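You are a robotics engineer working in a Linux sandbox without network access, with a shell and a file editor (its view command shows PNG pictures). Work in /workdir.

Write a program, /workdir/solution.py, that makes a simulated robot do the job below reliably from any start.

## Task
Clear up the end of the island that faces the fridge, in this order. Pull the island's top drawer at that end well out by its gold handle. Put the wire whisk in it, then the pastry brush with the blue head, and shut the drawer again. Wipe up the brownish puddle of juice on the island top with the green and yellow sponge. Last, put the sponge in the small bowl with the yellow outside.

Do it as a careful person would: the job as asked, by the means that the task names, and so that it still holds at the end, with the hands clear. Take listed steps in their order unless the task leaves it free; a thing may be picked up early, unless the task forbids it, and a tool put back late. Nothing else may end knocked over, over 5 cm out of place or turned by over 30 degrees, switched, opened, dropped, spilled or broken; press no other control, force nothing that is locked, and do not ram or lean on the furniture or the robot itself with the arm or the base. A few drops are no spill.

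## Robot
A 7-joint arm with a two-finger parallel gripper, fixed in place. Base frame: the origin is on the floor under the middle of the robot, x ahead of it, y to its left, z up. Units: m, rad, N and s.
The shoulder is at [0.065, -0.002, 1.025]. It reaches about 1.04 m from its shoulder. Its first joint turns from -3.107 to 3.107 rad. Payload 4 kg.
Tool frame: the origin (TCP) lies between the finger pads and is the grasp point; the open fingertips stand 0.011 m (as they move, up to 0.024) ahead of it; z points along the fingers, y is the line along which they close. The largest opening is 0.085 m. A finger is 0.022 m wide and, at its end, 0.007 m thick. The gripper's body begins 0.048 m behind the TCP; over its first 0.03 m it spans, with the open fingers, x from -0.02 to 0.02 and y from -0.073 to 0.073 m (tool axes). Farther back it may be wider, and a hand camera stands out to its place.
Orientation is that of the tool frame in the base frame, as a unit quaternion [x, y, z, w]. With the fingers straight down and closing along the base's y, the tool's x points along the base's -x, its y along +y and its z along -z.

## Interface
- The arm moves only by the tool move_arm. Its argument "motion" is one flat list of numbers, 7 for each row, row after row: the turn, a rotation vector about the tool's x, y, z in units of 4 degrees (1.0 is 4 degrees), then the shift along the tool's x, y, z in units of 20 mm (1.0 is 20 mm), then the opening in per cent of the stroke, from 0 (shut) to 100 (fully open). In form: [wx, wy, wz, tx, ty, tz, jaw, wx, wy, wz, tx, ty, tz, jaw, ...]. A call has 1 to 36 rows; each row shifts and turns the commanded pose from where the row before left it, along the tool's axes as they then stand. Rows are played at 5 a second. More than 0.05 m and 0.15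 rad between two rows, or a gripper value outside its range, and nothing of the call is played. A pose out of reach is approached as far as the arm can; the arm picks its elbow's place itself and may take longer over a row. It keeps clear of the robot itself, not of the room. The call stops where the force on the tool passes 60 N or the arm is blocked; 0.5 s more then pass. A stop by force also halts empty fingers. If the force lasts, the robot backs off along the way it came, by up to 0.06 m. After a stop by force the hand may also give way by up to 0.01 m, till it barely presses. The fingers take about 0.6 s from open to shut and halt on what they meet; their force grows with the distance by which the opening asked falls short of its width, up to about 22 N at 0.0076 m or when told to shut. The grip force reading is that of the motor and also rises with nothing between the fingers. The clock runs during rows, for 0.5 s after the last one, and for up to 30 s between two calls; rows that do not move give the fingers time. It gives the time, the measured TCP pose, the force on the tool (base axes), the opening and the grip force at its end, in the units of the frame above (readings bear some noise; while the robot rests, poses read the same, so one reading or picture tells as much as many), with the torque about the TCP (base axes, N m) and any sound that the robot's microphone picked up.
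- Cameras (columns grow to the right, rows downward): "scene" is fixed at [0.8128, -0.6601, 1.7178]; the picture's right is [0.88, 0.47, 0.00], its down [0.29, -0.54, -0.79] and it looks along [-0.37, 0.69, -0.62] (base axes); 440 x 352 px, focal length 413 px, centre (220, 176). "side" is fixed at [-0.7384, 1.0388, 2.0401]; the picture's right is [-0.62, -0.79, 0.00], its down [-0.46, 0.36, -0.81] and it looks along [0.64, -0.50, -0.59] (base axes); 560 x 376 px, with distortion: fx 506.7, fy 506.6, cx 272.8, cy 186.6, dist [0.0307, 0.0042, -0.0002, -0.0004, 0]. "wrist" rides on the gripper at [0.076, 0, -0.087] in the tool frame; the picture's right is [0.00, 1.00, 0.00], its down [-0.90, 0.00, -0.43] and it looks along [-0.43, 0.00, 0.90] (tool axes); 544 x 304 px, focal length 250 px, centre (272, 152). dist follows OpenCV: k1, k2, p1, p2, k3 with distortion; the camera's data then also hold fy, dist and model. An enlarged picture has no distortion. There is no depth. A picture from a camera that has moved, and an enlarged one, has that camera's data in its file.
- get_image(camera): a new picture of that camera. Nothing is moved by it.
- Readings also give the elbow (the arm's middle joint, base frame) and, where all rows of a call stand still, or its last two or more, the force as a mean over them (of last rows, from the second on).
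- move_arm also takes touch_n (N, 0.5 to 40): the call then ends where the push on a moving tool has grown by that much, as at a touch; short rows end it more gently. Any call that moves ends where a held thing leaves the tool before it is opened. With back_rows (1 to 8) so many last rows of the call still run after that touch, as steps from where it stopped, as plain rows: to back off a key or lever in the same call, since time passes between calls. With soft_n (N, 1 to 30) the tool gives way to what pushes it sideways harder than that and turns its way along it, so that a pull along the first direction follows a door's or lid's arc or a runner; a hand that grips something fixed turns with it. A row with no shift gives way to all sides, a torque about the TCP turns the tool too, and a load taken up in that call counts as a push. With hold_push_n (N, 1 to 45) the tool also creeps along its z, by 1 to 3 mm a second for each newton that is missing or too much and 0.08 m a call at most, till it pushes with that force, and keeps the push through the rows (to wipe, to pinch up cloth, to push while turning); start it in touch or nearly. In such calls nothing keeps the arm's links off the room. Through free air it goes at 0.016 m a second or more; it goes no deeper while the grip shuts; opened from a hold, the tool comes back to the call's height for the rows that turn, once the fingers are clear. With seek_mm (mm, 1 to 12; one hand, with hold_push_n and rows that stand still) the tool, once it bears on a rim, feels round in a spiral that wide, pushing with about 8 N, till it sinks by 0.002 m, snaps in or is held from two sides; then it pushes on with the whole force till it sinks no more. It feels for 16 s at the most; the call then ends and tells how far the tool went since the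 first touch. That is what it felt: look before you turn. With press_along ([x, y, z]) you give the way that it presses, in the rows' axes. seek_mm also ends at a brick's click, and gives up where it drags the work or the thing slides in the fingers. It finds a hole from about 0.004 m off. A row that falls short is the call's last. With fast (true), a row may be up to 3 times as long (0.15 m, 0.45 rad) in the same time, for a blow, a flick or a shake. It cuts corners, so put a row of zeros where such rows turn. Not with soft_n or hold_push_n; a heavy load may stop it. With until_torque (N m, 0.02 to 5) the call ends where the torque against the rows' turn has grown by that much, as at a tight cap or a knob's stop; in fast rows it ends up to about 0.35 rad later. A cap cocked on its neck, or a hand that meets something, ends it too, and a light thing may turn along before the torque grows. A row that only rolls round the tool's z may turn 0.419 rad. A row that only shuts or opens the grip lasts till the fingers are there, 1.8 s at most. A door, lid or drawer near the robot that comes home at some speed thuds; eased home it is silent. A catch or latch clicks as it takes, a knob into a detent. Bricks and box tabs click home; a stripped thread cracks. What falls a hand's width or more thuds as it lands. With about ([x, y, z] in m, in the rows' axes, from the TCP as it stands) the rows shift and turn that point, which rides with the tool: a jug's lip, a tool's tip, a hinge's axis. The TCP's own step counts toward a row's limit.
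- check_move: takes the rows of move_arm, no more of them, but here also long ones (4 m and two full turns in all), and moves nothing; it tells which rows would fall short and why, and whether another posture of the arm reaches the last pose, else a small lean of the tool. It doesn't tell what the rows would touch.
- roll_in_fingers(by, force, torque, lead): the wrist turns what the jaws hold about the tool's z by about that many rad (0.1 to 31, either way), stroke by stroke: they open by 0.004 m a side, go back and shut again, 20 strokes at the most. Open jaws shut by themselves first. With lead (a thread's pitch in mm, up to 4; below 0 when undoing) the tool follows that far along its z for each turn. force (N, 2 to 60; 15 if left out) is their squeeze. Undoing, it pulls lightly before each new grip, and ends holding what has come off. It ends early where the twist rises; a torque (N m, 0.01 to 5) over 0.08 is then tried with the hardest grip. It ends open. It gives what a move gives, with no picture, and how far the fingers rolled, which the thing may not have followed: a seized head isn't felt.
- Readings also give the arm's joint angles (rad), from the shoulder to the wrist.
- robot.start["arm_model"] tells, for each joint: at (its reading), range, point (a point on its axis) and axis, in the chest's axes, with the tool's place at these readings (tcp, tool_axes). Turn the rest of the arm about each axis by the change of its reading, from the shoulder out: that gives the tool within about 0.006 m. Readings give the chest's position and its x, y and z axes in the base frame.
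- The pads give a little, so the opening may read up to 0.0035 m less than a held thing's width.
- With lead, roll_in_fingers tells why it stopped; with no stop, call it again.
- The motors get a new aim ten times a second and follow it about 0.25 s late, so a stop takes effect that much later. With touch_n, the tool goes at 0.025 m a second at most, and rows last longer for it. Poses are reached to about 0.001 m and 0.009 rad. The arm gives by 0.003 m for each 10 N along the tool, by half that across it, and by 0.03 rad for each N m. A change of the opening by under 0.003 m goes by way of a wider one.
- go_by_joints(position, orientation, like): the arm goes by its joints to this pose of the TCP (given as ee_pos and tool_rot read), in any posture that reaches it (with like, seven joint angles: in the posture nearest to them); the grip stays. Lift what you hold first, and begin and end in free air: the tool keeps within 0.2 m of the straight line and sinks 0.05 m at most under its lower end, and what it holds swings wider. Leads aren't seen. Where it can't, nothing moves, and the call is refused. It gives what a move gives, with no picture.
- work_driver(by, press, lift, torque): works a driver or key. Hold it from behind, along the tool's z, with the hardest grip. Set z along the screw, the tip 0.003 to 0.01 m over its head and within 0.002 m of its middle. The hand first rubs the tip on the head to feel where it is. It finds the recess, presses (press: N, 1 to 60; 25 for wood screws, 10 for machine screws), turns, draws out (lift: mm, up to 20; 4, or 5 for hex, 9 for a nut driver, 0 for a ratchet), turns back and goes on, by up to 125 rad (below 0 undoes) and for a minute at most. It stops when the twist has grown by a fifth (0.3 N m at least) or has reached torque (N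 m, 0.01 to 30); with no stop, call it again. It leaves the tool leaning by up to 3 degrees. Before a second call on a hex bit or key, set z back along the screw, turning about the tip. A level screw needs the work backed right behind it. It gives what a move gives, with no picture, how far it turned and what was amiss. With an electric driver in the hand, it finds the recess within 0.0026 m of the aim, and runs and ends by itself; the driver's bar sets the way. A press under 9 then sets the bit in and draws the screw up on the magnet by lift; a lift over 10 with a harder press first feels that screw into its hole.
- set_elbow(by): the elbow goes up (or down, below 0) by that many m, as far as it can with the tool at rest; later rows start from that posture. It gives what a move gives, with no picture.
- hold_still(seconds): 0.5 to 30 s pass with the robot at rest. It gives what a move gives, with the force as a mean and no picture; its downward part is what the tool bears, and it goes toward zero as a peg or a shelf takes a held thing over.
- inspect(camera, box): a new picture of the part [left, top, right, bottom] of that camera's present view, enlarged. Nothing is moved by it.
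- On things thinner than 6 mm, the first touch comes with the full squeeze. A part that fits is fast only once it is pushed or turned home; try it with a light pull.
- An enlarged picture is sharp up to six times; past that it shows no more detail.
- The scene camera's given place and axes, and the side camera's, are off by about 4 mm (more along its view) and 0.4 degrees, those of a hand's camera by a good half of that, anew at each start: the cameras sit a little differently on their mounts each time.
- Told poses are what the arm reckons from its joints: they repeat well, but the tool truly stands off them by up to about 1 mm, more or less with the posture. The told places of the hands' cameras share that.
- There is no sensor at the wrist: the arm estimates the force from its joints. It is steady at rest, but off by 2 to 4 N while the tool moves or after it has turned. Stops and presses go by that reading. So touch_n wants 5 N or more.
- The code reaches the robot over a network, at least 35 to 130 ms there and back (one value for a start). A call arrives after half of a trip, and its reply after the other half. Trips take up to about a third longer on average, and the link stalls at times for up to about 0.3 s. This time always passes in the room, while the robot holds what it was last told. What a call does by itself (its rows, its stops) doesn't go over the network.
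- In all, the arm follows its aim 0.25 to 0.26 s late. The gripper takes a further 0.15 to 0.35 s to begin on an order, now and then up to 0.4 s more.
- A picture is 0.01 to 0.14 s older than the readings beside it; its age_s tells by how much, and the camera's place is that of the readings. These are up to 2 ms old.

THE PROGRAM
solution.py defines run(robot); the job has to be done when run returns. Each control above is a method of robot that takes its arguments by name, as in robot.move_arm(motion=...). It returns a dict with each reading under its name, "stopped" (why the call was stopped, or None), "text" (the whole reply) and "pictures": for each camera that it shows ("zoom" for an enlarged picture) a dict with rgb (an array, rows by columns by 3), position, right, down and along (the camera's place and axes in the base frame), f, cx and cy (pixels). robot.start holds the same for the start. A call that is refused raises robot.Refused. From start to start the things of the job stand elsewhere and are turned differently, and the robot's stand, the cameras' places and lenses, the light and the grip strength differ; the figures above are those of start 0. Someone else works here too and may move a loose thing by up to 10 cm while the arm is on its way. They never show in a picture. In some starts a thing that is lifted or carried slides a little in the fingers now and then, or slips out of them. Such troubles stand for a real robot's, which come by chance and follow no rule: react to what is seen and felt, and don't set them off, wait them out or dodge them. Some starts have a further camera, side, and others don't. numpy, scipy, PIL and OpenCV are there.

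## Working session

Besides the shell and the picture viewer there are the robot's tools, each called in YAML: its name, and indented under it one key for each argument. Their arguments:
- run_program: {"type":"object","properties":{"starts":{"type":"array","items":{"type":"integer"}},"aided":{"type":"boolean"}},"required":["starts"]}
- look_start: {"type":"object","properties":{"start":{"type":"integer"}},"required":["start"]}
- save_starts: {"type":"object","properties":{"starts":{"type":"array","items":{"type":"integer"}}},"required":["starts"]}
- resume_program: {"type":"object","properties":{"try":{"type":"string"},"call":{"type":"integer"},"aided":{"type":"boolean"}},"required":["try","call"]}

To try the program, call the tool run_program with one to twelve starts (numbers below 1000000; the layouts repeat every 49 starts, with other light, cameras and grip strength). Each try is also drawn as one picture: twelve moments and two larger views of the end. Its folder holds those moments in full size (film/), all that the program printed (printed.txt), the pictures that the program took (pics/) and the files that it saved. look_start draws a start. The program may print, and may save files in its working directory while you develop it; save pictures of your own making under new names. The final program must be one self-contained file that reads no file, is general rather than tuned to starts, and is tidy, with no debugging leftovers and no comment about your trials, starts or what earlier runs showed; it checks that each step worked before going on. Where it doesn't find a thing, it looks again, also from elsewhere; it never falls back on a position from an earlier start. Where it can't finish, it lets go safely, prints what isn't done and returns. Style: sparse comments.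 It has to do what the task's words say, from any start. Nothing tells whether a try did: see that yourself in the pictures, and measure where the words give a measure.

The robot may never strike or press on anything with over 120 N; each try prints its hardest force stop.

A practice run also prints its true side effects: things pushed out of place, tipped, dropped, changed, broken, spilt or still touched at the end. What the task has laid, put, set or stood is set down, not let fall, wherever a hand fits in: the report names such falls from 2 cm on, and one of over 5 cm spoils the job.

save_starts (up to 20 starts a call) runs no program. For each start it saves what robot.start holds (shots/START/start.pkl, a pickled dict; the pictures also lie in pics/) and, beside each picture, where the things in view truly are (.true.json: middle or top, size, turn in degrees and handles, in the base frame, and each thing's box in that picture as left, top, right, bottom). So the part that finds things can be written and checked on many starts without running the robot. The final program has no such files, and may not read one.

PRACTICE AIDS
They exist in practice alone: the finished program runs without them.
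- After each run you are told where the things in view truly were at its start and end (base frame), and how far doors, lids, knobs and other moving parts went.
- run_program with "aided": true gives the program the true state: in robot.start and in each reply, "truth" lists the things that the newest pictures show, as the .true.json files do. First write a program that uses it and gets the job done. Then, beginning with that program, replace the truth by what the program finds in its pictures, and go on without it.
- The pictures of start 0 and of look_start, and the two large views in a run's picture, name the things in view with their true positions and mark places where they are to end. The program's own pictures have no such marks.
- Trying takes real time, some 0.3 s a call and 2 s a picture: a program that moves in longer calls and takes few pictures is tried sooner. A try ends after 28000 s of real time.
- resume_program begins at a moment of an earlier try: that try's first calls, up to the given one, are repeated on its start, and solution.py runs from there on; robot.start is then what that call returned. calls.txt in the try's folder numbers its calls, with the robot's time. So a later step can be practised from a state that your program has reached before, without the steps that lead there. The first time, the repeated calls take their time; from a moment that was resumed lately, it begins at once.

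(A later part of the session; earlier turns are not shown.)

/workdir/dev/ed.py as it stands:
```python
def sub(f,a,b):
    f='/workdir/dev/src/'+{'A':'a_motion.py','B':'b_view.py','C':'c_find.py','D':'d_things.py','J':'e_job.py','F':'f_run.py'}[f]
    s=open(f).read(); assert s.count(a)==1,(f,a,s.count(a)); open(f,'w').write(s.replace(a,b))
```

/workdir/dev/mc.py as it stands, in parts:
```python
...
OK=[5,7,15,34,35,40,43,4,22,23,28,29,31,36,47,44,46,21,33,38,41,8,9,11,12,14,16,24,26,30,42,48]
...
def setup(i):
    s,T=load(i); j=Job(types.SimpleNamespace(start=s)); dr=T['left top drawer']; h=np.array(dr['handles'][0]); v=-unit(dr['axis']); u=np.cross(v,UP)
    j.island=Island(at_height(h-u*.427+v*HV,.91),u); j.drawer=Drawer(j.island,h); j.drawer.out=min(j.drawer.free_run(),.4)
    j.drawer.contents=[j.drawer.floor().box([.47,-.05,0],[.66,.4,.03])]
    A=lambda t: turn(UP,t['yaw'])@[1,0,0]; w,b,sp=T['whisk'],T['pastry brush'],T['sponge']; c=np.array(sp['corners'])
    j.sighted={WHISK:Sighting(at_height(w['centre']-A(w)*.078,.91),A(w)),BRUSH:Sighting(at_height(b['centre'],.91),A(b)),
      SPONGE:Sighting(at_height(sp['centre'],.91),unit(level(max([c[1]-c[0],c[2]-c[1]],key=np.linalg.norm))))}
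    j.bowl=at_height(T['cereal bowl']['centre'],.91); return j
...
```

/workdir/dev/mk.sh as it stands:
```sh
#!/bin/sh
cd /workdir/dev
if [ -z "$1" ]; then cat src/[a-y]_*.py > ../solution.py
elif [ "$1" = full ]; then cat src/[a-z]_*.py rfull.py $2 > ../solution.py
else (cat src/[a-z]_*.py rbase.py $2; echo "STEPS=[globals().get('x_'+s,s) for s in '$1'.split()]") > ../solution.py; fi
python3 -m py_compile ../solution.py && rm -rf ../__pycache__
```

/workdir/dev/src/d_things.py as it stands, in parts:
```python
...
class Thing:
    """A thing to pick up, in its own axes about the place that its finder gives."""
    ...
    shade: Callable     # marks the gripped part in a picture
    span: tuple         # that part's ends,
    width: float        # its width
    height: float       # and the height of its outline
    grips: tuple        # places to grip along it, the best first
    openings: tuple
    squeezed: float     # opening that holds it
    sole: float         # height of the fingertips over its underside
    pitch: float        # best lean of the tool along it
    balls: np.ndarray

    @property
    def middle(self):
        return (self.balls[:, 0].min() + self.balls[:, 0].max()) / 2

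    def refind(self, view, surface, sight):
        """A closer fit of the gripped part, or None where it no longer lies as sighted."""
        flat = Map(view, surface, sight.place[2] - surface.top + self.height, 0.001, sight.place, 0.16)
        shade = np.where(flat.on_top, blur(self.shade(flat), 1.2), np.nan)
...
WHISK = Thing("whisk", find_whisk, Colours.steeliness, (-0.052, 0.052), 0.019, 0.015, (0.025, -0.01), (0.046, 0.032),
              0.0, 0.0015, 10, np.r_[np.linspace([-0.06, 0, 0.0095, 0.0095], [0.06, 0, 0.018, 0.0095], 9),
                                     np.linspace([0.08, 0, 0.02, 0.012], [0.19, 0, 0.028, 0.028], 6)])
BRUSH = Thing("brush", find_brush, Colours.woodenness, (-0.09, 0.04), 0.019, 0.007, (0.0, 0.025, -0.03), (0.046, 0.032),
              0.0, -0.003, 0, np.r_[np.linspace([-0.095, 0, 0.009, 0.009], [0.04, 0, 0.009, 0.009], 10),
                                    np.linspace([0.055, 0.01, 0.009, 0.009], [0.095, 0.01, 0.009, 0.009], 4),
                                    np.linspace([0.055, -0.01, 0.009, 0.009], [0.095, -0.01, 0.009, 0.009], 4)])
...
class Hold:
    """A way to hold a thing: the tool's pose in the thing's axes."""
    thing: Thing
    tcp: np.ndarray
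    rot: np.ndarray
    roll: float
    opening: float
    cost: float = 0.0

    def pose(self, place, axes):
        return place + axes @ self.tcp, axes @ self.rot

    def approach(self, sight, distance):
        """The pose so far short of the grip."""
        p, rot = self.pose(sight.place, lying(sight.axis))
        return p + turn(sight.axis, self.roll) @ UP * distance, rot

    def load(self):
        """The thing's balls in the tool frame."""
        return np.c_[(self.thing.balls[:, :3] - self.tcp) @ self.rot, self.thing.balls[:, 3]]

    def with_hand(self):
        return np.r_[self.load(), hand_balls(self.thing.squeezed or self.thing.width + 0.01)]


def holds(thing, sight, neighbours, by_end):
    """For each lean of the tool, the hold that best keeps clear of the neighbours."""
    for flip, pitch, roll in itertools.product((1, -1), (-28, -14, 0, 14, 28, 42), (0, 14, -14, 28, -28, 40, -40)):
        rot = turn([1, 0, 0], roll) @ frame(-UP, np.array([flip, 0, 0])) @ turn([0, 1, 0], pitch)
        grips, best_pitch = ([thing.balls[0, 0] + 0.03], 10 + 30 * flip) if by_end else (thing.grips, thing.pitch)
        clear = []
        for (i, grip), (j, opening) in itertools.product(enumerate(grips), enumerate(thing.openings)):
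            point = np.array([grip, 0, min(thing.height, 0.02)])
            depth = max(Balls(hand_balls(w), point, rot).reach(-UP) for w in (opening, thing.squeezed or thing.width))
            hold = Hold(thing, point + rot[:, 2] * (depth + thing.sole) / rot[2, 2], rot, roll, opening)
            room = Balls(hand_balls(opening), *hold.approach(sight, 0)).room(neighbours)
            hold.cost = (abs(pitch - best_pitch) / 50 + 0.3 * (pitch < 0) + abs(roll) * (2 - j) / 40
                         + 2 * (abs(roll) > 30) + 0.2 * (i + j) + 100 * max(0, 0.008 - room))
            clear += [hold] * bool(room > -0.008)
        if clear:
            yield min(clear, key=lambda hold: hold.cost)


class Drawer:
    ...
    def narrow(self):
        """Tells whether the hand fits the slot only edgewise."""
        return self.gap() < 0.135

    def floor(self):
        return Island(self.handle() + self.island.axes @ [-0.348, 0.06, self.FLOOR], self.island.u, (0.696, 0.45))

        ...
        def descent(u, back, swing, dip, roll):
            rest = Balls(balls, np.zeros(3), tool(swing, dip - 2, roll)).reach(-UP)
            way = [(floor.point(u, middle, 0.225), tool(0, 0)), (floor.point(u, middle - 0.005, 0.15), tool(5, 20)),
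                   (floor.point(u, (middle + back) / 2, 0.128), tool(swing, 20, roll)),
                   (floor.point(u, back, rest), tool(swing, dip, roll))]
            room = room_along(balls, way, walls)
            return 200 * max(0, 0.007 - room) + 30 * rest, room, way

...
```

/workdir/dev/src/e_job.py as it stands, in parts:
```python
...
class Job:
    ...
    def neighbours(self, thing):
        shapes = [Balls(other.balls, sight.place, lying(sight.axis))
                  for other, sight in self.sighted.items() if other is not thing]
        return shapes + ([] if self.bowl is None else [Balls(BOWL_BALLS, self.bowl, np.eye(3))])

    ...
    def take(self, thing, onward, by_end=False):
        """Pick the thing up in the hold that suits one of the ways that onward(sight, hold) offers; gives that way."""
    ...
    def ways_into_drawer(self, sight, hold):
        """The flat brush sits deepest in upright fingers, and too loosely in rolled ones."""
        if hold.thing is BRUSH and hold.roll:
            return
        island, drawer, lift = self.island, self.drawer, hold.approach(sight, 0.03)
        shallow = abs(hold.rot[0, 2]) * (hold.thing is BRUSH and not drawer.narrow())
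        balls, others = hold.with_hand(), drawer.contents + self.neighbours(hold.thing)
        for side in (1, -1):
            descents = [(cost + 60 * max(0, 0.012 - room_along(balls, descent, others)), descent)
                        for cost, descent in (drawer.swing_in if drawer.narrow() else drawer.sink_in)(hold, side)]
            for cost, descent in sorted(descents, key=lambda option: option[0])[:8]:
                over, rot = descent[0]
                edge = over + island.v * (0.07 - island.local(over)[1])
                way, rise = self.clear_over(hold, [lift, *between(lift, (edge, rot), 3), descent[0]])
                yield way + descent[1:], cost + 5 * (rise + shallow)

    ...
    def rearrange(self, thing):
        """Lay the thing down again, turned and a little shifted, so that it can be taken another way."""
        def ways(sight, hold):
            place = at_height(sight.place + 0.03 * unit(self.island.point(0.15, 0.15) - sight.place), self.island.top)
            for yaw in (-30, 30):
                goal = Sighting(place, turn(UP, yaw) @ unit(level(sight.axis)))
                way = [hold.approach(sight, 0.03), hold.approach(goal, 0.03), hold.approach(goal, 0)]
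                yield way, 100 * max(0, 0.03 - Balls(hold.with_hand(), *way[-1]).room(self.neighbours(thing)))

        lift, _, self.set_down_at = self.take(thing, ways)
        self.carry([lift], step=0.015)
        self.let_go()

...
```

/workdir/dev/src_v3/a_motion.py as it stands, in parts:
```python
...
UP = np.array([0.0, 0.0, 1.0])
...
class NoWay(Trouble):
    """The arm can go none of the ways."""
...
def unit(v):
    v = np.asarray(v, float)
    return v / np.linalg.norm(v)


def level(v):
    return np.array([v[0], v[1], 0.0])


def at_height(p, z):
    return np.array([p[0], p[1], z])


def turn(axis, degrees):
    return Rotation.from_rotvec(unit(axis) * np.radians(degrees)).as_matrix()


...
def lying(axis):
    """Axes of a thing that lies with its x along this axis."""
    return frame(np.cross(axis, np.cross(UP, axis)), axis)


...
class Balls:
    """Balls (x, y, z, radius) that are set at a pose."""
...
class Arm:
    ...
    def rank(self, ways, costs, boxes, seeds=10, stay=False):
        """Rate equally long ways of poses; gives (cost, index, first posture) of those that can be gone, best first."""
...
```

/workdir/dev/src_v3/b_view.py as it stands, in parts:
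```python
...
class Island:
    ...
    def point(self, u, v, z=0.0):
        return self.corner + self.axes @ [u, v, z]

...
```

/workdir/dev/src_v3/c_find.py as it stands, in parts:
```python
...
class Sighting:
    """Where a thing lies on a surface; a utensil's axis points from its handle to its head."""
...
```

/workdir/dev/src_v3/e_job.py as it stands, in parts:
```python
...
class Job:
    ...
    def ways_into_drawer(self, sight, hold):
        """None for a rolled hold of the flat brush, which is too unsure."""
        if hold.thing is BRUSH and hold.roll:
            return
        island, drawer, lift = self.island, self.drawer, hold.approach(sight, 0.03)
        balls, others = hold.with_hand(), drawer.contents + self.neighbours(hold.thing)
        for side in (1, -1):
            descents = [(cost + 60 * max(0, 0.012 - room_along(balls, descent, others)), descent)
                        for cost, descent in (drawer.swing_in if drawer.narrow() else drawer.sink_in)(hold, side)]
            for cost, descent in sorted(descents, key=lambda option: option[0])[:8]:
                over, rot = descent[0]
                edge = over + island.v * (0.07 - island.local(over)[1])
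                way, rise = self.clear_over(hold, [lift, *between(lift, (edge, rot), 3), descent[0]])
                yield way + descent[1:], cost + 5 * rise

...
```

```bash
cd /workdir/dev; python3 - <<'E'
from ed import sub
sub('J','''        """The flat brush sits deepest in upright fingers, and too loosely in rolled ones."""
        if hold.thing is BRUSH and hold.roll:
            return
        island, drawer, lift = self.island, self.drawer, hold.approach(sight, 0.03)
        shallow = abs(hold.rot[0, 2]) * (hold.thing is BRUSH and not drawer.narrow())
''','''        """The flat brush sits deepest in upright fingers, which lean along it only for a narrow slot."""
        island, drawer, lift = self.island, self.drawer, hold.approach(sight, 0.03)
        if hold.thing is BRUSH and (hold.roll or (hold.pitch and not drawer.narrow())):
            return
''')
sub('J','yield way + descent[1:], cost + 5 * (rise + shallow)','yield way + descent[1:], cost + 5 * rise')
sub('D','''    roll: float
    opening''','''    pitch: float
    roll: float
    opening''')
sub('D','rot[2, 2], rot, roll, opening)','rot[2, 2], rot, pitch, roll, opening)')
sub('J','''        """Lay the thing down again, turned and a little shifted, so that it can be taken another way."""
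        def ways(sight, hold):
            place = at_height(sight.place + 0.03 * unit(self.island.point(0.15, 0.15) - sight.place), self.island.top)
            for yaw in (-30, 30):
                goal = Sighting(place, turn(UP, yaw) @ unit(level(sight.axis)))
                way = [hold.approach(sight, 0.03), hold.approach(goal, 0.03), hold.approach(goal, 0)]
                yield way, 100 * max(0, 0.03 - Balls(hold.with_hand(), *way[-1]).room(self.neighbours(thing)))
''','''        """Lay the thing down again, turned and nearer to the corner, so that it can be taken another way."""
        def ways(sight, hold):
            toward = unit(self.island.point(0.15, 0.15) - sight.place)
            for shift, yaw in itertools.product((0.03, 0.12), (-30, 30)):
                goal = Sighting(at_height(sight.place + shift * toward, self.island.top),
                                turn(UP, yaw) @ unit(level(sight.axis)))
                way = [hold.approach(sight, 0.03), hold.approach(goal, 0.03), hold.approach(goal, 0)]
                room = Balls(hold.with_hand(), *way[-1]).room(self.neighbours(thing))
                stretch = np.linalg.norm(goal.place - self.arm.chain.shoulder) - 0.6
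                yield way, shift + 100 * max(0, 0.03 - room) + 10 * max(0, stretch)
''')
E
awk 'length>120{print FILENAME":"FNR}' src/[a-y]_*.py
cat > mc2.py <<'E'
from mc import *
import mc
def one(a):
    i,seed=a
    j=setup(i); rng=np.random.default_rng(seed*100+i); th=BRUSH; s=s0=j.sighted[th]
    for _ in range(200 if seed else 0):
        d=turn(UP,rng.uniform(0,360))@[rng.uniform(.04,.1),0,0]
        ax=turn(UP,rng.uniform(-20,20))@s0.axis; s=Sighting(s0.place+d,ax)
        if j.island.holds(s.place,.03) and Balls(th.balls,s.place,lying(s.axis)).room(j.neighbours(th))>.003: break
    del j.sighted[WHISK]; j.drawer.contents.append(Balls(WHISK.balls,j.drawer.floor().point(.11,.09),j.island.axes))
    cur=[s]; j.locate=lambda t:cur[0]; cost=[]
    def begin(ways,costs,boxes,seeds=10,on_the_way=None):
        r=j.arm.rank(ways,costs,boxes,seeds)
        if not r: raise NoWay()
        cost.append(round(float(r[0][0]),1)); return r[0][1]
    j.arm.begin=begin; j.picture=lambda:None; H=[]
    Thing.refind=lambda t,v,i,s:s
    j.grasp=lambda h,s,sure:H.append(h) or True
    j.carry=lambda *a,**k:None
    def let_go():
        h=H[-1]; p,rot=j.set_down_at; ax=rot@h.rot.T; cur[0]=Sighting(at_height(p-ax@h.tcp,.91),ax[:,0])
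    j.let_go=let_go
    for n in range(4):
        try:
            j.take(th,j.ways_into_drawer,j.drawer.narrow()); return i,seed,n,cost
        except NoWay:
            try: j.rearrange(th)
            except NoWay: return i,seed,'stuck',cost
    return i,seed,'never',cost
if __name__=='__main__':
    mc.HV=.0089
    with Pool(2) as P: R=P.map(one,[(i,s) for i in OK for s in range(int(sys.argv[1]))],1)
    print(len(R),np.percentile([r[3][-1] for r in R if r[3]],[50,90,100]),[r for r in R if r[2] or r[3][-1]>3.3])
E
cat data.py | head -20; time timeout 560 python3 mc2.py 8
```

```text
from common import *
import glob,os,time
exec(''.join(open(f).read() for f in sorted(glob.glob('/workdir/dev/src/[a-y]_*.py'))))
def mkview(path,width=0.085):
    p=loadpic(path); v=View(p)
    Rc=np.c_[-p['down'],p['right'],p['along']]; R=Rc@turn([0,1,0],CAMERA_TILT)
    return v.hide_fingers(p['position']-R@CAMERA_AT,R,width)
def runs(pat='00[89]_*'):
    for d in sorted(glob.glob('/workdir/runs/'+pat)):
        if not os.path.exists(d+'/meta.pkl'): continue
        m=pickle.load(open(d+'/meta.pkl','rb')); fs=sorted(glob.glob(d+'/pics/*_wrist.png'))[1:]
        V={t[0]:mkview(f) for t,f in zip(m['pics'],fs)}
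        T=m['truth']; dr=T['left top drawer']; h=np.array(dr['handles'][0]); v=-unit(dr['axis']); u=np.cross(v,UP)
        yield d.split('start')[1],V,T,h,u,v
def sheet(ims,nc,k=1):
    ims=[np.clip(i,0,255).astype(np.uint8) for i in ims]; ims=[np.dstack([i]*3) if i.ndim==2 else i for i in ims]
    h=max(i.shape[0] for i in ims)+2; w=max(i.shape[1] for i in ims)+2; nr=(len(ims)+nc-1)//nc
    M=np.zeros((nr*h,nc*w,3),np.uint8)
    for j,im in enumerate(ims): M[j//nc*h:j//nc*h+im.shape[0],j%nc*w:j%nc*w+im.shape[1]]=im
    cv2.imwrite('/workdir/dev/v.png',cv2.resize(M[:,:,::-1],None,fx=k,fy=k,interpolation=cv2.INTER_AREA if k<1 else cv2.INTER_NEAREST))
256 [2.2 2.6 3.7] [(23, 5, 0, [3.7]), (33, 6, 1, [0.8, 0.3]), (33, 7, 1, [0.8, 0.5]), (24, 7, 1, [1.1, 0.4]), (42, 0, 1, [1.7, 1.3]), (42, 1, 2, [2.0, 1.1, 0.5]), (42, 2, 2, [2.8, 1.5, 0.7]), (42, 3, 1, [1.1, 0.5]), (42, 4, 1, [1.1, 0.5]), (42, 5, 2, [2.5, 1.5, 0.7]), (42, 6, 1, [1.1, 0.5]), (42, 7, 1, [1.5, 0.7])]
real	4m34.947s
user	8m34.843s
sys	0m8.159s
```

```bash
cd /workdir/dev; ./mk.sh full
```

```text
(no output)
```

run_program:
  starts: [287,140,336,385]
  aided: true

```text
start 287: the program ran to its end; ended at 337 s after 140 calls; force stops 0; side effects: none; picture: runs/039_start287/film.png
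truly, at the start (base frame, m): left top drawer middle [0.718, 0.554, 0.766], slid to 0.0 (shut 0.0, open 0.46); whisk middle [0.37, 0.77, 0.937], turned 90.0 degrees; pastry brush middle [0.66, 0.436, 0.916], turned 31.0 degrees; sponge middle [0.376, 0.551, 0.926]; cereal bowl middle [0.623, 0.793, 0.944], turned 81.0 degrees
truly, at the end (base frame, m): left top drawer middle [0.718, 0.554, 0.766], slid to 0.0 (shut 0.0, open 0.46); whisk middle [0.626, 0.656, 0.765], turned 3.0 degrees; pastry brush middle [0.548, 0.456, 0.748], turned 0.0 degrees; sponge middle [0.629, 0.802, 0.953]; cereal bowl middle [0.623, 0.793, 0.944], turned 81.0 degrees; lemon middle [0.8, 0.92, 0.938], turned 0.0 degrees; apple middle [0.437, 1.041, 0.955], turned 0.0 degrees; serving bowl middle [0.47, 1.05, 0.96], turned 0.0 degrees; orange middle [0.503, 1.071, 0.956], turned 39.0 degrees; water jug middle [0.72, 1.05, 1.015], turned -60.0 degrees; kitchen scale middle [0.92, 0.77, 0.919], turned 0.0 degrees
truly, parts that move: left top drawer slides from 0 (shut) to 460 (open) mm: 0 at the start, 0 to 394.2 on the way, 0 at the end; left pantry door turns from 0 (shut) to 95 (open) degrees: 0 at the start, 0 to 0 on the way, 0 at the end; right pantry door turns from 0 (shut) to 105 (open) degrees: 0 at the start, 0 to 0 on the way, 0 at the end; kitchen scale tare button slides from 0 (shut) to 2 (open) mm: -0 at the start, -0 to -0 on the way, -0 at the end; dial turns from 0 (shut) to 355 (open) degrees: 0 at the start, 0 to 0 on the way, 0 at the end
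17 21 30 34 11 18 9 All done.

start 140: the program ran to its end; ended at 302 s after 131 calls; force stops 0; side effects: none; picture: runs/039_start140/film.png
truly, at the start (base frame, m): left top drawer middle [0.718, 0.554, 0.766], slid to 0.0 (shut 0.0, open 0.46); whisk middle [0.37, 0.77, 0.937], turned 90.0 degrees; pastry brush middle [0.66, 0.436, 0.916], turned 31.0 degrees; sponge middle [0.376, 0.551, 0.926]; cereal bowl middle [0.623, 0.793, 0.944], turned 81.0 degrees
truly, at the end (base frame, m): left top drawer middle [0.718, 0.554, 0.766], slid to 0.0 (shut 0.0, open 0.46); whisk middle [0.614, 0.717, 0.763], turned 0.0 degrees; pastry brush middle [0.501, 0.641, 0.748], turned 180.0 degrees; sponge middle [0.629, 0.802, 0.953]; cereal bowl middle [0.623, 0.793, 0.944], turned 81.0 degrees; lemon middle [0.8, 0.92, 0.938], turned 0.0 degrees; apple middle [0.437, 1.041, 0.955], turned 0.0 degrees; serving bowl middle [0.47, 1.05, 0.96], turned 0.0 degrees; orange middle [0.503, 1.071, 0.956], turned 39.0 degrees; water jug middle [0.72, 1.05, 1.015], turned -60.0 degrees; kitchen scale middle [0.92, 0.77, 0.919], turned 0.0 degrees
truly, parts that move: left top drawer slides from 0 (shut) to 460 (open) mm: 0 at the start, 0 to 395.4 on the way, 0 at the end; left pantry door turns from 0 (shut) to 95 (open) degrees: 0 at the start, 0 to 0 on the way, 0 at the end; right pantry door turns from 0 (shut) to 105 (open) degrees: 0 at the start, 0 to 0 on the way, 0 at the end; kitchen scale tare button slides from 0 (shut) to 2 (open) mm: -0 at the start, -0 to -0 on the way, -0 at the end; dial turns from 0 (shut) to 355 (open) degrees: 0 at the start, 0 to 0 on the way, 0 at the end
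16 19 23 33 11 20 9 All done.

start 336: the program ran to its end; ended at 319 s after 135 calls; force stops 0; side effects: none; picture: runs/039_start336/film.png
truly, at the start (base frame, m): left top drawer middle [0.718, 0.554, 0.766], slid to 0.0 (shut 0.0, open 0.46); whisk middle [0.37, 0.77, 0.937], turned 90.0 degrees; pastry brush middle [0.66, 0.436, 0.916], turned 31.0 degrees; sponge middle [0.376, 0.551, 0.926]; cereal bowl middle [0.623, 0.793, 0.944], turned 81.0 degrees
truly, at the end (base frame, m): left top drawer middle [0.718, 0.554, 0.766], slid to -0.0 (shut 0.0, open 0.46); whisk middle [0.621, 0.667, 0.769], turned -1.0 degrees; pastry brush middle [0.508, 0.457, 0.748], turned -180.0 degrees; sponge middle [0.629, 0.802, 0.953]; cereal bowl middle [0.623, 0.793, 0.944], turned 80.0 degrees; lemon middle [0.8, 0.92, 0.938], turned 0.0 degrees; apple middle [0.437, 1.041, 0.955], turned 0.0 degrees; serving bowl middle [0.47, 1.05, 0.96], turned 0.0 degrees; orange middle [0.503, 1.071, 0.956], turned 39.0 degrees; water jug middle [0.72, 1.05, 1.015], turned -60.0 degrees; kitchen scale middle [0.92, 0.77, 0.919], turned 0.0 degrees
truly, parts that move: left top drawer slides from 0 (shut) to 460 (open) mm: 0 at the start, 0 to 396.4 on the way, -0 at the end; left pantry door turns from 0 (shut) to 95 (open) degrees: 0 at the start, 0 to 0 on the way, 0 at the end; right pantry door turns from 0 (shut) to 105 (open) degrees: 0 at the start, 0 to 0 on the way, 0 at the end; kitchen scale tare button slides from 0 (shut) to 2 (open) mm: -0 at the start, -0 to -0 on the way, -0 at the end; dial turns from 0 (shut) to 355 (open) degrees: 0 at the start, 0 to 0 on the way, 0 at the end
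16 20 23 35 11 20 10 All done.

start 385: the program ran to its end; ended at 313 s after 135 calls; force stops 0; side effects: none; picture: runs/039_start385/film.png
truly, at the start (base frame, m): left top drawer middle [0.718, 0.554, 0.766], slid to 0.0 (shut 0.0, open 0.46); whisk middle [0.37, 0.77, 0.937], turned 90.0 degrees; pastry brush middle [0.66, 0.436, 0.916], turned 31.0 degrees; sponge middle [0.376, 0.551, 0.926]; cereal bowl middle [0.623, 0.793, 0.944], turned 81.0 degrees
truly, at the end (base frame, m): left top drawer middle [0.718, 0.554, 0.766], slid to 0.0 (shut 0.0, open 0.46); whisk middle [0.62, 0.663, 0.769], turned -1.0 degrees; pastry brush middle [0.513, 0.456, 0.748], turned 1.0 degrees; sponge middle [0.63, 0.803, 0.954]; cereal bowl middle [0.623, 0.793, 0.944], turned 81.0 degrees; lemon middle [0.8, 0.92, 0.938], turned 0.0 degrees; apple middle [0.437, 1.041, 0.955], turned 0.0 degrees; serving bowl middle [0.47, 1.05, 0.96], turned 0.0 degrees; orange middle [0.503, 1.071, 0.956], turned 39.0 degrees; water jug middle [0.72, 1.05, 1.015], turned -60.0 degrees; kitchen scale middle [0.92, 0.77, 0.919], turned 0.0 degrees
truly, parts that move: left top drawer slides from 0 (shut) to 460 (open) mm: 0 at the start, 0 to 395 on the way, 0 at the end; left pantry door turns from 0 (shut) to 95 (open) degrees: 0 at the start, 0 to 0 on the way, 0 at the end; right pantry door turns from 0 (shut) to 105 (open) degrees: 0 at the start, 0 to 0 on the way, 0 at the end; kitchen scale tare button slides from 0 (shut) to 2 (open) mm: -0 at the start, -0 to -0 on the way, -0 at the end; dial turns from 0 (shut) to 355 (open) degrees: 0 at the start, 0 to 0 on the way, 0 at the end
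15 21 24 34 11 20 10 All done.
```

```bash
cd /workdir/dev; ./mk.sh; wc -l ../solution.py; python3 -m pyflakes ../solution.py 2>&1 | head; python3 - <<'E'
import ast,re
src=open('/workdir/solution.py').read(); t=ast.parse(src)
names=[n.name for n in ast.walk(t) if isinstance(n,(ast.FunctionDef,ast.ClassDef))]
names+=[x.id for n in t.body if isinstance(n,ast.Assign) for tg in n.targets for x in ast.walk(tg) if isinstance(x,ast.Name)]
names+=[n.attr for n in ast.walk(t) if isinstance(n,ast.Attribute) and isinstance(n.ctx,ast.Store)]
print([n for n in set(names) if len(re.findall(r'\b'+n+r'\b',src))<2])
for f in ast.walk(t):
    if isinstance(f,ast.FunctionDef):
        st={n.id for n in ast.walk(f) if isinstance(n,ast.Name) and isinstance(n.ctx,ast.Store)}|{a.arg for a in f.args.args}
        ld={n.id for n in ast.walk(f) if isinstance(n,ast.Name) and isinstance(n.ctx,ast.Load)}
        if st-ld-{'_','self'}: print(f.name,st-ld)
E
grep -nE 'truth|open\(|pickle|print\(|start[0-9 ]' ../solution.py | head -20; grep -nE '#|"""' ../solution.py | cut -c1-150 | grep -iE 'trial|try|run|start|earlier|test'
```

```text
1640 ../solution.py
python3.13: No module named pyflakes
['__post_init__']
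286:            aim = start + (goal - start) * self.random.uniform() + self.random.normal(0, 0.3 + k / 800, 7)
535:    grid = Grid(start + along * length / 2, (length / 2, play + 0.004), 0.001, along, inward)
1235:        (grip, rot), goal, start = ways[index][1], goals[index], drawer.out
1245:                if way * (out - start) > 0 and not arm.move(grip + v * (start - out), rot, step=step, touch_n=force):
1249:            drawer.out, held = start + (grip - arm.p) @ v, arm.width > 0.006
1640:    print("Not done: " + "; ".join(undone) if undone else "All done.")
32:# ---------------------------------------------------------------- geometry
555:    """The top's corner; u runs along the side with the drawers, v from that side into the island."""
580:    """The island whose two edges run next to this guess, or None."""
1359:        """Try again after a slip or a stop."""
```

run_program:
  starts: [1029,1030,1031,1032,1033,1034,1035,1036,1037,1038,1039,1040]

```text
start 1029: the program ran to its end; ended at 166 s after 76 calls; force stops 0; side effects: none; picture: runs/040_start1029/film.png
truly, at the start (base frame, m): left top drawer middle [0.581, 0.132, 0.766], slid to 0.0 (shut 0.0, open 0.46); whisk middle [0.462, 0.533, 0.937], turned -112.0 degrees; pastry brush middle [0.235, 0.259, 0.916], turned -33.0 degrees; sponge middle [0.342, 0.342, 0.926]; cereal bowl middle [0.697, 0.376, 0.944], turned 57.0 degrees
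truly, at the end (base frame, m): left top drawer middle [0.581, 0.132, 0.766], slid to 0.0 (shut 0.0, open 0.46); whisk middle [0.462, 0.533, 0.937], turned -112.0 degrees; pastry brush middle [0.235, 0.259, 0.916], turned -33.0 degrees; sponge middle [0.698, 0.377, 0.95]; cereal bowl middle [0.697, 0.376, 0.944], turned 57.0 degrees; lemon middle [0.898, 0.333, 0.938], turned -45.0 degrees; water jug middle [0.933, 0.481, 1.015], turned -105.0 degrees; kitchen scale middle [0.877, 0.142, 0.919], turned -45.0 degrees; serving bowl middle [0.756, 0.658, 0.96], turned -45.0 degrees; apple middle [0.726, 0.675, 0.955], turned -45.0 degrees; orange middle [0.795, 0.65, 0.956], turned -6.0 degrees; kitchen scale tare button middle [0.855, 0.042, 0.929], slid to -0.0 (shut 0.0, open 0.002)
truly, parts that move: left top drawer slides from 0 (shut) to 460 (open) mm: 0 at the start, 0 to 31.7 on the way, 0 at the end; right pantry door turns from 0 (shut) to 105 (open) degrees: 0 at the start, 0 to 0 on the way, 0 at the end; left pantry door turns from 0 (shut) to 95 (open) degrees: 0 at the start, 0 to 0 on the way, 0 at the end; dial turns from 0 (shut) to 355 (open) degrees: 0 at the start, 0 to 0 on the way, 0 at the end; kitchen scale tare button slides from 0 (shut) to 2 (open) mm: -0 at the start, -0 to -0 on the way, -0 at the end
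Not done: pulling the drawer well out and putting the whisk and the brush in (it meets the robot's pedestal after 0.03 m, too little for the hand)

start 1030: the program ran to its end; ended at 154 s after 75 calls; force stops 0; side effects: none; picture: runs/040_start1030/film.png
truly, at the start (base frame, m): left top drawer middle [0.418, 0.504, 0.766], slid to 0.0 (shut 0.0, open 0.46); whisk middle [0.082, 0.695, 0.937], turned -55.0 degrees; pastry brush middle [0.257, 0.393, 0.916], turned 114.0 degrees; sponge middle [0.057, 0.497, 0.926]; cereal bowl middle [0.304, 0.761, 0.944], turned -31.0 degrees
truly, at the end (base frame, m): left top drawer middle [0.418, 0.504, 0.766], slid to 0.0 (shut 0.0, open 0.46); whisk middle [0.082, 0.695, 0.937], turned -55.0 degrees; pastry brush middle [0.257, 0.393, 0.916], turned 114.0 degrees; sponge middle [0.305, 0.761, 0.95]; cereal bowl middle [0.304, 0.761, 0.944], turned -31.0 degrees; lemon middle [0.5, 0.87, 0.938], turned 0.0 degrees; water jug middle [0.42, 1.0, 1.015], turned -60.0 degrees; serving bowl middle [0.17, 1.0, 0.96], turned 0.0 degrees; apple middle [0.137, 0.991, 0.955], turned 0.0 degrees; orange middle [0.203, 1.021, 0.956], turned 39.0 degrees; kitchen scale middle [0.62, 0.72, 0.919], turned 0.0 degrees
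truly, parts that move: left top drawer slides from 0 (shut) to 460 (open) mm: 0 at the start, 0 to 82.5 on the way, 0 at the end; kitchen scale tare button slides from 0 (shut) to 2 (open) mm: -0 at the start, -0 to -0 on the way, -0 at the end; left pantry door turns from 0 (shut) to 95 (open) degrees: 0 at the start, 0 to 0 on the way, 0 at the end; right pantry door turns from 0 (shut) to 105 (open) degrees: 0 at the start, 0 to 0 on the way, 0 at the end; dial turns from 0 (shut) to 355 (open) degrees: 0 at the start, 0 to 0 on the way, 0 at the end
Not done: pulling the drawer well out and putting the whisk and the brush in (it meets the robot's pedestal after 0.08 m, too little for the hand)

start 1031: the program ran to its end; ended at 287 s after 119 calls; force stops 0; side effects: none; picture: runs/040_start1031/film.png
truly, at the start (base frame, m): left top drawer middle [0.468, 0.554, 0.766], slid to 0.0 (shut 0.0, open 0.46); whisk middle [0.136, 0.741, 0.937], turned 71.0 degrees; pastry brush middle [0.291, 0.414, 0.916], turned 92.0 degrees; sponge middle [0.154, 0.508, 0.926]; cereal bowl middle [0.392, 0.76, 0.944], turned -173.0 degrees
truly, at the end (base frame, m): left top drawer middle [0.468, 0.554, 0.766], slid to 0.0 (shut 0.0, open 0.46); whisk middle [0.508, 0.534, 0.767], turned 74.0 degrees; pastry brush middle [0.394, 0.492, 0.748], turned 100.0 degrees; sponge middle [0.394, 0.764, 0.951]; cereal bowl middle [0.392, 0.76, 0.944], turned -173.0 degrees; lemon middle [0.55, 0.92, 0.938], turned 0.0 degrees; kitchen scale middle [0.67, 0.77, 0.919], turned 0.0 degrees; water jug middle [0.47, 1.05, 1.015], turned -60.0 degrees; kitchen scale tare button middle [0.725, 0.684, 0.929], slid to -0.0 (shut 0.0, open 0.002); serving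 bowl middle [0.22, 1.05, 0.96], turned 0.0 degrees; apple middle [0.187, 1.041, 0.955], turned 0.0 degrees
truly, parts that move: left top drawer slides from 0 (shut) to 460 (open) mm: 0 at the start, 0 to 132.5 on the way, 0 at the end; kitchen scale tare button slides from 0 (shut) to 2 (open) mm: -0 at the start, -0 to -0 on the way, -0 at the end; right pantry door turns from 0 (shut) to 105 (open) degrees: 0 at the start, 0 to 0 on the way, 0 at the end; left pantry door turns from 0 (shut) to 95 (open) degrees: 0 at the start, 0 to 0 on the way, 0 at the end; dial turns from 0 (shut) to 355 (open) degrees: 0 at the start, 0 to 0 on the way, 0 at the end
All done.

start 1032: the program ran to its end; ended at 159 s after 77 calls; force stops 0; side effects: none; picture: runs/040_start1032/film.png
truly, at the start (base frame, m): left top drawer middle [0.581, 0.132, 0.766], slid to 0.0 (shut 0.0, open 0.46); whisk middle [0.476, 0.521, 0.937], turned -120.0 degrees; pastry brush middle [0.254, 0.248, 0.916], turned -69.0 degrees; sponge middle [0.357, 0.326, 0.926]; cereal bowl middle [0.641, 0.422, 0.944], turned -16.0 degrees
truly, at the end (base frame, m): left top drawer middle [0.581, 0.132, 0.766], slid to 0.0 (shut 0.0, open 0.46); whisk middle [0.476, 0.521, 0.937], turned -120.0 degrees; pastry brush middle [0.254, 0.248, 0.916], turned -69.0 degrees; sponge middle [0.644, 0.423, 0.951]; cereal bowl middle [0.641, 0.422, 0.944], turned -16.0 degrees; serving bowl middle [0.756, 0.658, 0.96], turned -45.0 degrees; apple middle [0.726, 0.675, 0.955], turned -45.0 degrees; lemon middle [0.898, 0.333, 0.938], turned -45.0 degrees; orange middle [0.795, 0.65, 0.956], turned -6.0 degrees; water jug middle [0.933, 0.481, 1.015], turned -105.0 degrees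; kitchen scale middle [0.877, 0.142, 0.919], turned -45.0 degrees
truly, parts that move: left top drawer slides from 0 (shut) to 460 (open) mm: 0 at the start, 0 to 31.7 on the way, 0 at the end; kitchen scale tare button slides from 0 (shut) to 2 (open) mm: -0 at the start, -0 to -0 on the way, -0 at the end; right pantry door turns from 0 (shut) to 105 (open) degrees: 0 at the start, 0 to 0 on the way, 0 at the end; left pantry door turns from 0 (shut) to 95 (open) degrees: 0 at the start, 0 to 0 on the way, 0 at the end; dial turns from 0 (shut) to 355 (open) degrees: 0 at the start, 0 to 0 on the way, 0 at the end
Not done: pulling the drawer well out and putting the whisk and the brush in (it meets the robot's pedestal after 0.03 m, too little for the hand)

start 1033: the program ran to its end; ended at 268 s after 121 calls; force stops 0; side effects: none; picture: runs/040_start1033/film.png
truly, at the start (base frame, m): left top drawer middle [0.722, 0.061, 0.766], slid to 0.0 (shut 0.0, open 0.46); whisk middle [0.629, 0.46, 0.937], turned 45.0 degrees; pastry brush middle [0.498, 0.089, 0.916], turned 109.0 degrees; sponge middle [0.409, 0.246, 0.926]; cereal bowl middle [0.842, 0.284, 0.944], turned -121.0 degrees
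truly, at the end (base frame, m): left top drawer middle [0.722, 0.061, 0.766], slid to -0.0 (shut 0.0, open 0.46); whisk middle [0.599, 0.099, 0.769], turned 139.0 degrees; pastry brush middle [0.665, -0.008, 0.748], turned -44.0 degrees; sponge middle [0.847, 0.285, 0.951]; cereal bowl middle [0.842, 0.284, 0.944], turned -121.0 degrees; lemon middle [1.039, 0.262, 0.938], turned -45.0 degrees; kitchen scale middle [1.018, 0.071, 0.919], turned -45.0 degrees; water jug middle [1.075, 0.411, 1.015], turned -105.0 degrees; serving bowl middle [0.898, 0.587, 0.96], turned -45.0 degrees; apple middle [0.868, 0.604, 0.955], turned -45.0 degrees; orange middle [0.936, 0.579, 0.956], turned -6.0 degrees; kitchen scale tare button middle [0.996, -0.029, 0.929], slid to -0.0 (shut 0.0, open 0.002)
truly, parts that move: left top drawer slides from 0 (shut) to 460 (open) mm: 0 at the start, 0 to 197.1 on the way, -0 at the end; kitchen scale tare button slides from 0 (shut) to 2 (open) mm: -0 at the start, -0 to -0 on the way, -0 at the end; right pantry door turns from 0 (shut) to 105 (open) degrees: 0 at the start, 0 to 0 on the way, 0 at the end; left pantry door turns from 0 (shut) to 95 (open) degrees: 0 at the start, 0 to 0 on the way, 0 at the end; dial turns from 0 (shut) to 355 (open) degrees: 0 at the start, 0 to 0 on the way, 0 at the end
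All done.

start 1034: the program ran to its end; ended at 285 s after 128 calls; force stops 0; side effects: none; picture: runs/040_start1034/film.png
truly, at the start (base frame, m): left top drawer middle [0.518, 0.604, 0.766], slid to 0.0 (shut 0.0, open 0.46); whisk middle [0.17, 0.82, 0.937], turned 90.0 degrees; pastry brush middle [0.319, 0.469, 0.916], turned 13.0 degrees; sponge middle [0.236, 0.576, 0.926]; cereal bowl middle [0.318, 0.855, 0.944], turned 117.0 degrees
truly, at the end (base frame, m): left top drawer middle [0.518, 0.604, 0.766], slid to 0.0 (shut 0.0, open 0.46); whisk middle [0.331, 0.523, 0.767], turned 176.0 degrees; pastry brush middle [0.528, 0.507, 0.753], turned -1.0 degrees; sponge middle [0.321, 0.861, 0.952]; cereal bowl middle [0.319, 0.854, 0.944], turned 118.0 degrees; apple middle [0.237, 1.091, 0.955], turned 1.0 degrees; serving bowl middle [0.27, 1.1, 0.96], turned 0.0 degrees; orange middle [0.303, 1.121, 0.956], turned 39.0 degrees
truly, parts that move: left top drawer slides from 0 (shut) to 460 (open) mm: 0 at the start, 0 to 182.5 on the way, 0 at the end; kitchen scale tare button slides from 0 (shut) to 2 (open) mm: -0 at the start, -0 to -0 on the way, -0 at the end; left pantry door turns from 0 (shut) to 95 (open) degrees: 0 at the start, 0 to 0 on the way, 0 at the end; right pantry door turns from 0 (shut) to 105 (open) degrees: 0 at the start, 0 to 0 on the way, 0 at the end
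All done.

start 1035: the program ran to its end; ended at 149 s after 71 calls; force stops 0; side effects: none; picture: runs/040_start1035/film.png
truly, at the start (base frame, m): left top drawer middle [0.418, 0.504, 0.766], slid to 0.0 (shut 0.0, open 0.46); whisk middle [0.07, 0.72, 0.937], turned 90.0 degrees; pastry brush middle [0.166, 0.342, 0.916], turned -31.0 degrees; sponge middle [0.042, 0.509, 0.926]; cereal bowl middle [0.303, 0.77, 0.944], turned 174.0 degrees
truly, at the end (base frame, m): left top drawer middle [0.418, 0.504, 0.766], slid to 0.0 (shut 0.0, open 0.46); whisk middle [0.07, 0.72, 0.937], turned 90.0 degrees; pastry brush middle [0.166, 0.342, 0.916], turned -31.0 degrees; sponge middle [0.304, 0.771, 0.951]; cereal bowl middle [0.303, 0.77, 0.944], turned 174.0 degrees; lemon middle [0.5, 0.87, 0.938], turned 0.0 degrees; water jug middle [0.42, 1.0, 1.015], turned -60.0 degrees; serving bowl middle [0.17, 1.0, 0.96], turned 0.0 degrees; apple middle [0.137, 0.991, 0.955], turned 0.0 degrees; orange middle [0.203, 1.021, 0.956], turned 39.0 degrees; kitchen scale middle [0.62, 0.72, 0.919], turned 0.0 degrees
truly, parts that move: left top drawer slides from 0 (shut) to 460 (open) mm: 0 at the start, 0 to 82.5 on the way, 0 at the end; left pantry door turns from 0 (shut) to 95 (open) degrees: 0 at the start, 0 to 0 on the way, 0 at the end; right pantry door turns from 0 (shut) to 105 (open) degrees: 0 at the start, 0 to 0 on the way, 0 at the end; kitchen scale tare button slides from 0 (shut) to 2 (open) mm: -0 at the start, -0 to -0 on the way, -0 at the end; dial turns from 0 (shut) to 355 (open) degrees: 0 at the start, 0 to 0 on the way, 0 at the end
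Not done: pulling the drawer well out and putting the whisk and the brush in (it meets the robot's pedestal after 0.08 m, too little for the hand)

start 1036: the program ran to its end; ended at 282 s after 130 calls; force stops 0; side effects: none; picture: runs/040_start1036/film.png
truly, at the start (base frame, m): left top drawer middle [0.518, 0.604, 0.766], slid to 0.0 (shut 0.0, open 0.46); whisk middle [0.17, 0.82, 0.937], turned 90.0 degrees; pastry brush middle [0.172, 0.464, 0.916], turned -27.0 degrees; sponge middle [0.276, 0.6, 0.926]; cereal bowl middle [0.312, 0.86, 0.944], turned 97.0 degrees
truly, at the end (base frame, m): left top drawer middle [0.518, 0.604, 0.766], slid to 0.0 (shut 0.0, open 0.46); whisk middle [0.332, 0.527, 0.769], turned 180.0 degrees; pastry brush middle [0.527, 0.506, 0.752], turned 0.0 degrees; sponge middle [0.314, 0.867, 0.952]; cereal bowl middle [0.312, 0.86, 0.944], turned 97.0 degrees; apple middle [0.237, 1.091, 0.955], turned 0.0 degrees; serving bowl middle [0.27, 1.1, 0.96], turned 0.0 degrees; orange middle [0.303, 1.121, 0.956], turned 39.0 degrees
truly, parts that move: left top drawer slides from 0 (shut) to 460 (open) mm: 0 at the start, 0 to 182.5 on the way, 0 at the end; kitchen scale tare button slides from 0 (shut) to 2 (open) mm: -0 at the start, -0 to -0 on the way, -0 at the end; right pantry door turns from 0 (shut) to 105 (open) degrees: 0 at the start, 0 to 0 on the way, 0 at the end; left pantry door turns from 0 (shut) to 95 (open) degrees: 0 at the start, 0 to 0 on the way, 0 at the end
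All done.

start 1037: the program ran to its end; ended at 363 s after 163 calls; force stops 0; side effects: none; picture: runs/040_start1037/film.png
truly, at the start (base frame, m): left top drawer middle [0.568, 0.554, 0.766], slid to 0.0 (shut 0.0, open 0.46); whisk middle [0.22, 0.77, 0.937], turned 90.0 degrees; pastry brush middle [0.323, 0.444, 0.916], turned 2.0 degrees; sponge middle [0.216, 0.553, 0.926]; cereal bowl middle [0.448, 0.812, 0.944], turned -86.0 degrees
truly, at the end (base frame, m): left top drawer middle [0.568, 0.554, 0.766], slid to 0.0 (shut 0.0, open 0.46); whisk middle [0.452, 0.668, 0.769], turned 179.0 degrees; pastry brush middle [0.469, 0.457, 0.748], turned 0.0 degrees; sponge middle [0.451, 0.819, 0.951]; cereal bowl middle [0.448, 0.812, 0.944], turned -86.0 degrees; lemon middle [0.65, 0.92, 0.938], turned 0.0 degrees; apple middle [0.287, 1.041, 0.955], turned 0.0 degrees; serving bowl middle [0.32, 1.05, 0.96], turned 0.0 degrees; orange middle [0.353, 1.071, 0.956], turned 39.0 degrees; water jug middle [0.57, 1.05, 1.015], turned -60.0 degrees; kitchen scale middle [0.77, 0.77, 0.919], turned 0.0 degrees
truly, parts that move: left top drawer slides from 0 (shut) to 460 (open) mm: 0 at the start, 0 to 398.9 on the way, 0 at the end; right pantry door turns from 0 (shut) to 105 (open) degrees: 0 at the start, 0 to 0 on the way, 0 at the end; left pantry door turns from 0 (shut) to 95 (open) degrees: 0 at the start, 0 to 0 on the way, 0 at the end; kitchen scale tare button slides from 0 (shut) to 2 (open) mm: -0 at the start, -0 to -0 on the way, -0 at the end
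All done.

start 1038: the program ran to its end; ended at 296 s after 126 calls; force stops 0; side effects: none; picture: runs/040_start1038/film.png
truly, at the start (base frame, m): left top drawer middle [0.618, 0.504, 0.766], slid to 0.0 (shut 0.0, open 0.46); whisk middle [0.27, 0.72, 0.937], turned 90.0 degrees; pastry brush middle [0.319, 0.368, 0.916], turned -20.0 degrees; sponge middle [0.307, 0.492, 0.926]; cereal bowl middle [0.502, 0.732, 0.944], turned 149.0 degrees
truly, at the end (base frame, m): left top drawer middle [0.618, 0.504, 0.766], slid to 0.0 (shut 0.0, open 0.46); whisk middle [0.466, 0.615, 0.769], turned 179.0 degrees; pastry brush middle [0.484, 0.407, 0.748], turned 0.0 degrees; sponge middle [0.503, 0.737, 0.951]; cereal bowl middle [0.502, 0.732, 0.944], turned 149.0 degrees; lemon middle [0.7, 0.87, 0.938], turned 0.0 degrees; apple middle [0.337, 0.991, 0.955], turned 0.0 degrees; serving bowl middle [0.37, 1.0, 0.96], turned 0.0 degrees; orange middle [0.403, 1.021, 0.956], turned 39.0 degrees; water jug middle [0.62, 1.0, 1.015], turned -60.0 degrees; kitchen scale middle [0.82, 0.72, 0.919], turned 0.0 degrees
truly, parts that move: left top drawer slides from 0 (shut) to 460 (open) mm: 0 at the start, 0 to 395.9 on the way, 0 at the end; kitchen scale tare button slides from 0 (shut) to 2 (open) mm: -0 at the start, -0 to -0 on the way, -0 at the end; left pantry door turns from 0 (shut) to 95 (open) degrees: 0 at the start, 0 to 0 on the way, 0 at the end; right pantry door turns from 0 (shut) to 105 (open) degrees: 0 at the start, 0 to 0 on the way, 0 at the end
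All done.

start 1039: the program ran to its end; ended at 310 s after 131 calls; force stops 0; side effects: none; picture: runs/040_start1039/film.png
truly, at the start (base frame, m): left top drawer middle [0.368, 0.554, 0.766], slid to 0.0 (shut 0.0, open 0.46); whisk middle [0.003, 0.696, 0.937], turned 74.0 degrees; pastry brush middle [0.149, 0.457, 0.916], turned -178.0 degrees; sponge middle [0.025, 0.386, 0.926]; cereal bowl middle [0.18, 0.785, 0.944], turned -107.0 degrees
truly, at the end (base frame, m): left top drawer middle [0.368, 0.554, 0.766], slid to 0.0 (shut 0.0, open 0.46); whisk middle [0.267, 0.531, 0.769], turned 80.0 degrees; pastry brush middle [0.384, 0.495, 0.748], turned 99.0 degrees; sponge middle [0.181, 0.787, 0.951]; cereal bowl middle [0.18, 0.785, 0.944], turned -107.0 degrees; apple middle [0.087, 1.041, 0.955], turned 0.0 degrees; serving bowl middle [0.12, 1.05, 0.96], turned 0.0 degrees; lemon middle [0.45, 0.92, 0.938], turned 0.0 degrees; orange middle [0.153, 1.071, 0.956], turned 39.0 degrees; water jug middle [0.37, 1.05, 1.015], turned -60.0 degrees
truly, parts that move: left top drawer slides from 0 (shut) to 460 (open) mm: 0 at the start, 0 to 132.5 on the way, 0 at the end; kitchen scale tare button slides from 0 (shut) to 2 (open) mm: -0 at the start, -0 to -0 on the way, -0 at the end; right pantry door turns from 0 (shut) to 105 (open) degrees: 0 at the start, 0 to 0 on the way, 0 at the end; left pantry door turns from 0 (shut) to 95 (open) degrees: 0 at the start, 0 to 0 on the way, 0 at the end
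All done.

start 1040: the program ran to its end; ended at 328 s after 144 calls; force stops 0; side effects: none; picture: runs/040_start1040/film.png
truly, at the start (base frame, m): left top drawer middle [0.793, -0.151, 0.766], slid to 0.0 (shut 0.0, open 0.46); whisk middle [0.622, 0.21, 0.937], turned 41.0 degrees; pastry brush middle [0.595, -0.059, 0.916], turned 141.0 degrees; sponge middle [0.535, -0.148, 0.926]; cereal bowl middle [0.832, 0.142, 0.944], turned -68.0 degrees
truly, at the end (base frame, m): left top drawer middle [0.793, -0.151, 0.766], slid to -0.0 (shut 0.0, open 0.46); whisk middle [0.761, 0.051, 0.769], turned -46.0 degrees; pastry brush middle [0.573, -0.068, 0.748], turned 135.0 degrees; sponge middle [0.832, 0.142, 0.95]; cereal bowl middle [0.832, 0.142, 0.944], turned -68.0 degrees; apple middle [0.939, 0.392, 0.955], turned -45.0 degrees; serving bowl middle [0.969, 0.375, 0.96], turned -45.0 degrees; orange middle [1.007, 0.367, 0.956], turned -6.0 degrees; lemon middle [1.11, 0.05, 0.938], turned -45.0 degrees; water jug middle [1.145, 0.198, 1.015], turned -105.0 degrees
truly, parts that move: left top drawer slides from 0 (shut) to 460 (open) mm: 0 at the start, 0 to 400.9 on the way, -0 at the end; left pantry door turns from 0 (shut) to 95 (open) degrees: 0 at the start, 0 to 0 on the way, 0 at the end; right pantry door turns from 0 (shut) to 105 (open) degrees: 0 at the start, 0 to 0 on the way, 0 at the end; kitchen scale tare button slides from 0 (shut) to 2 (open) mm: -0 at the start, -0 to -0 on the way, -0 at the end
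All done.
```

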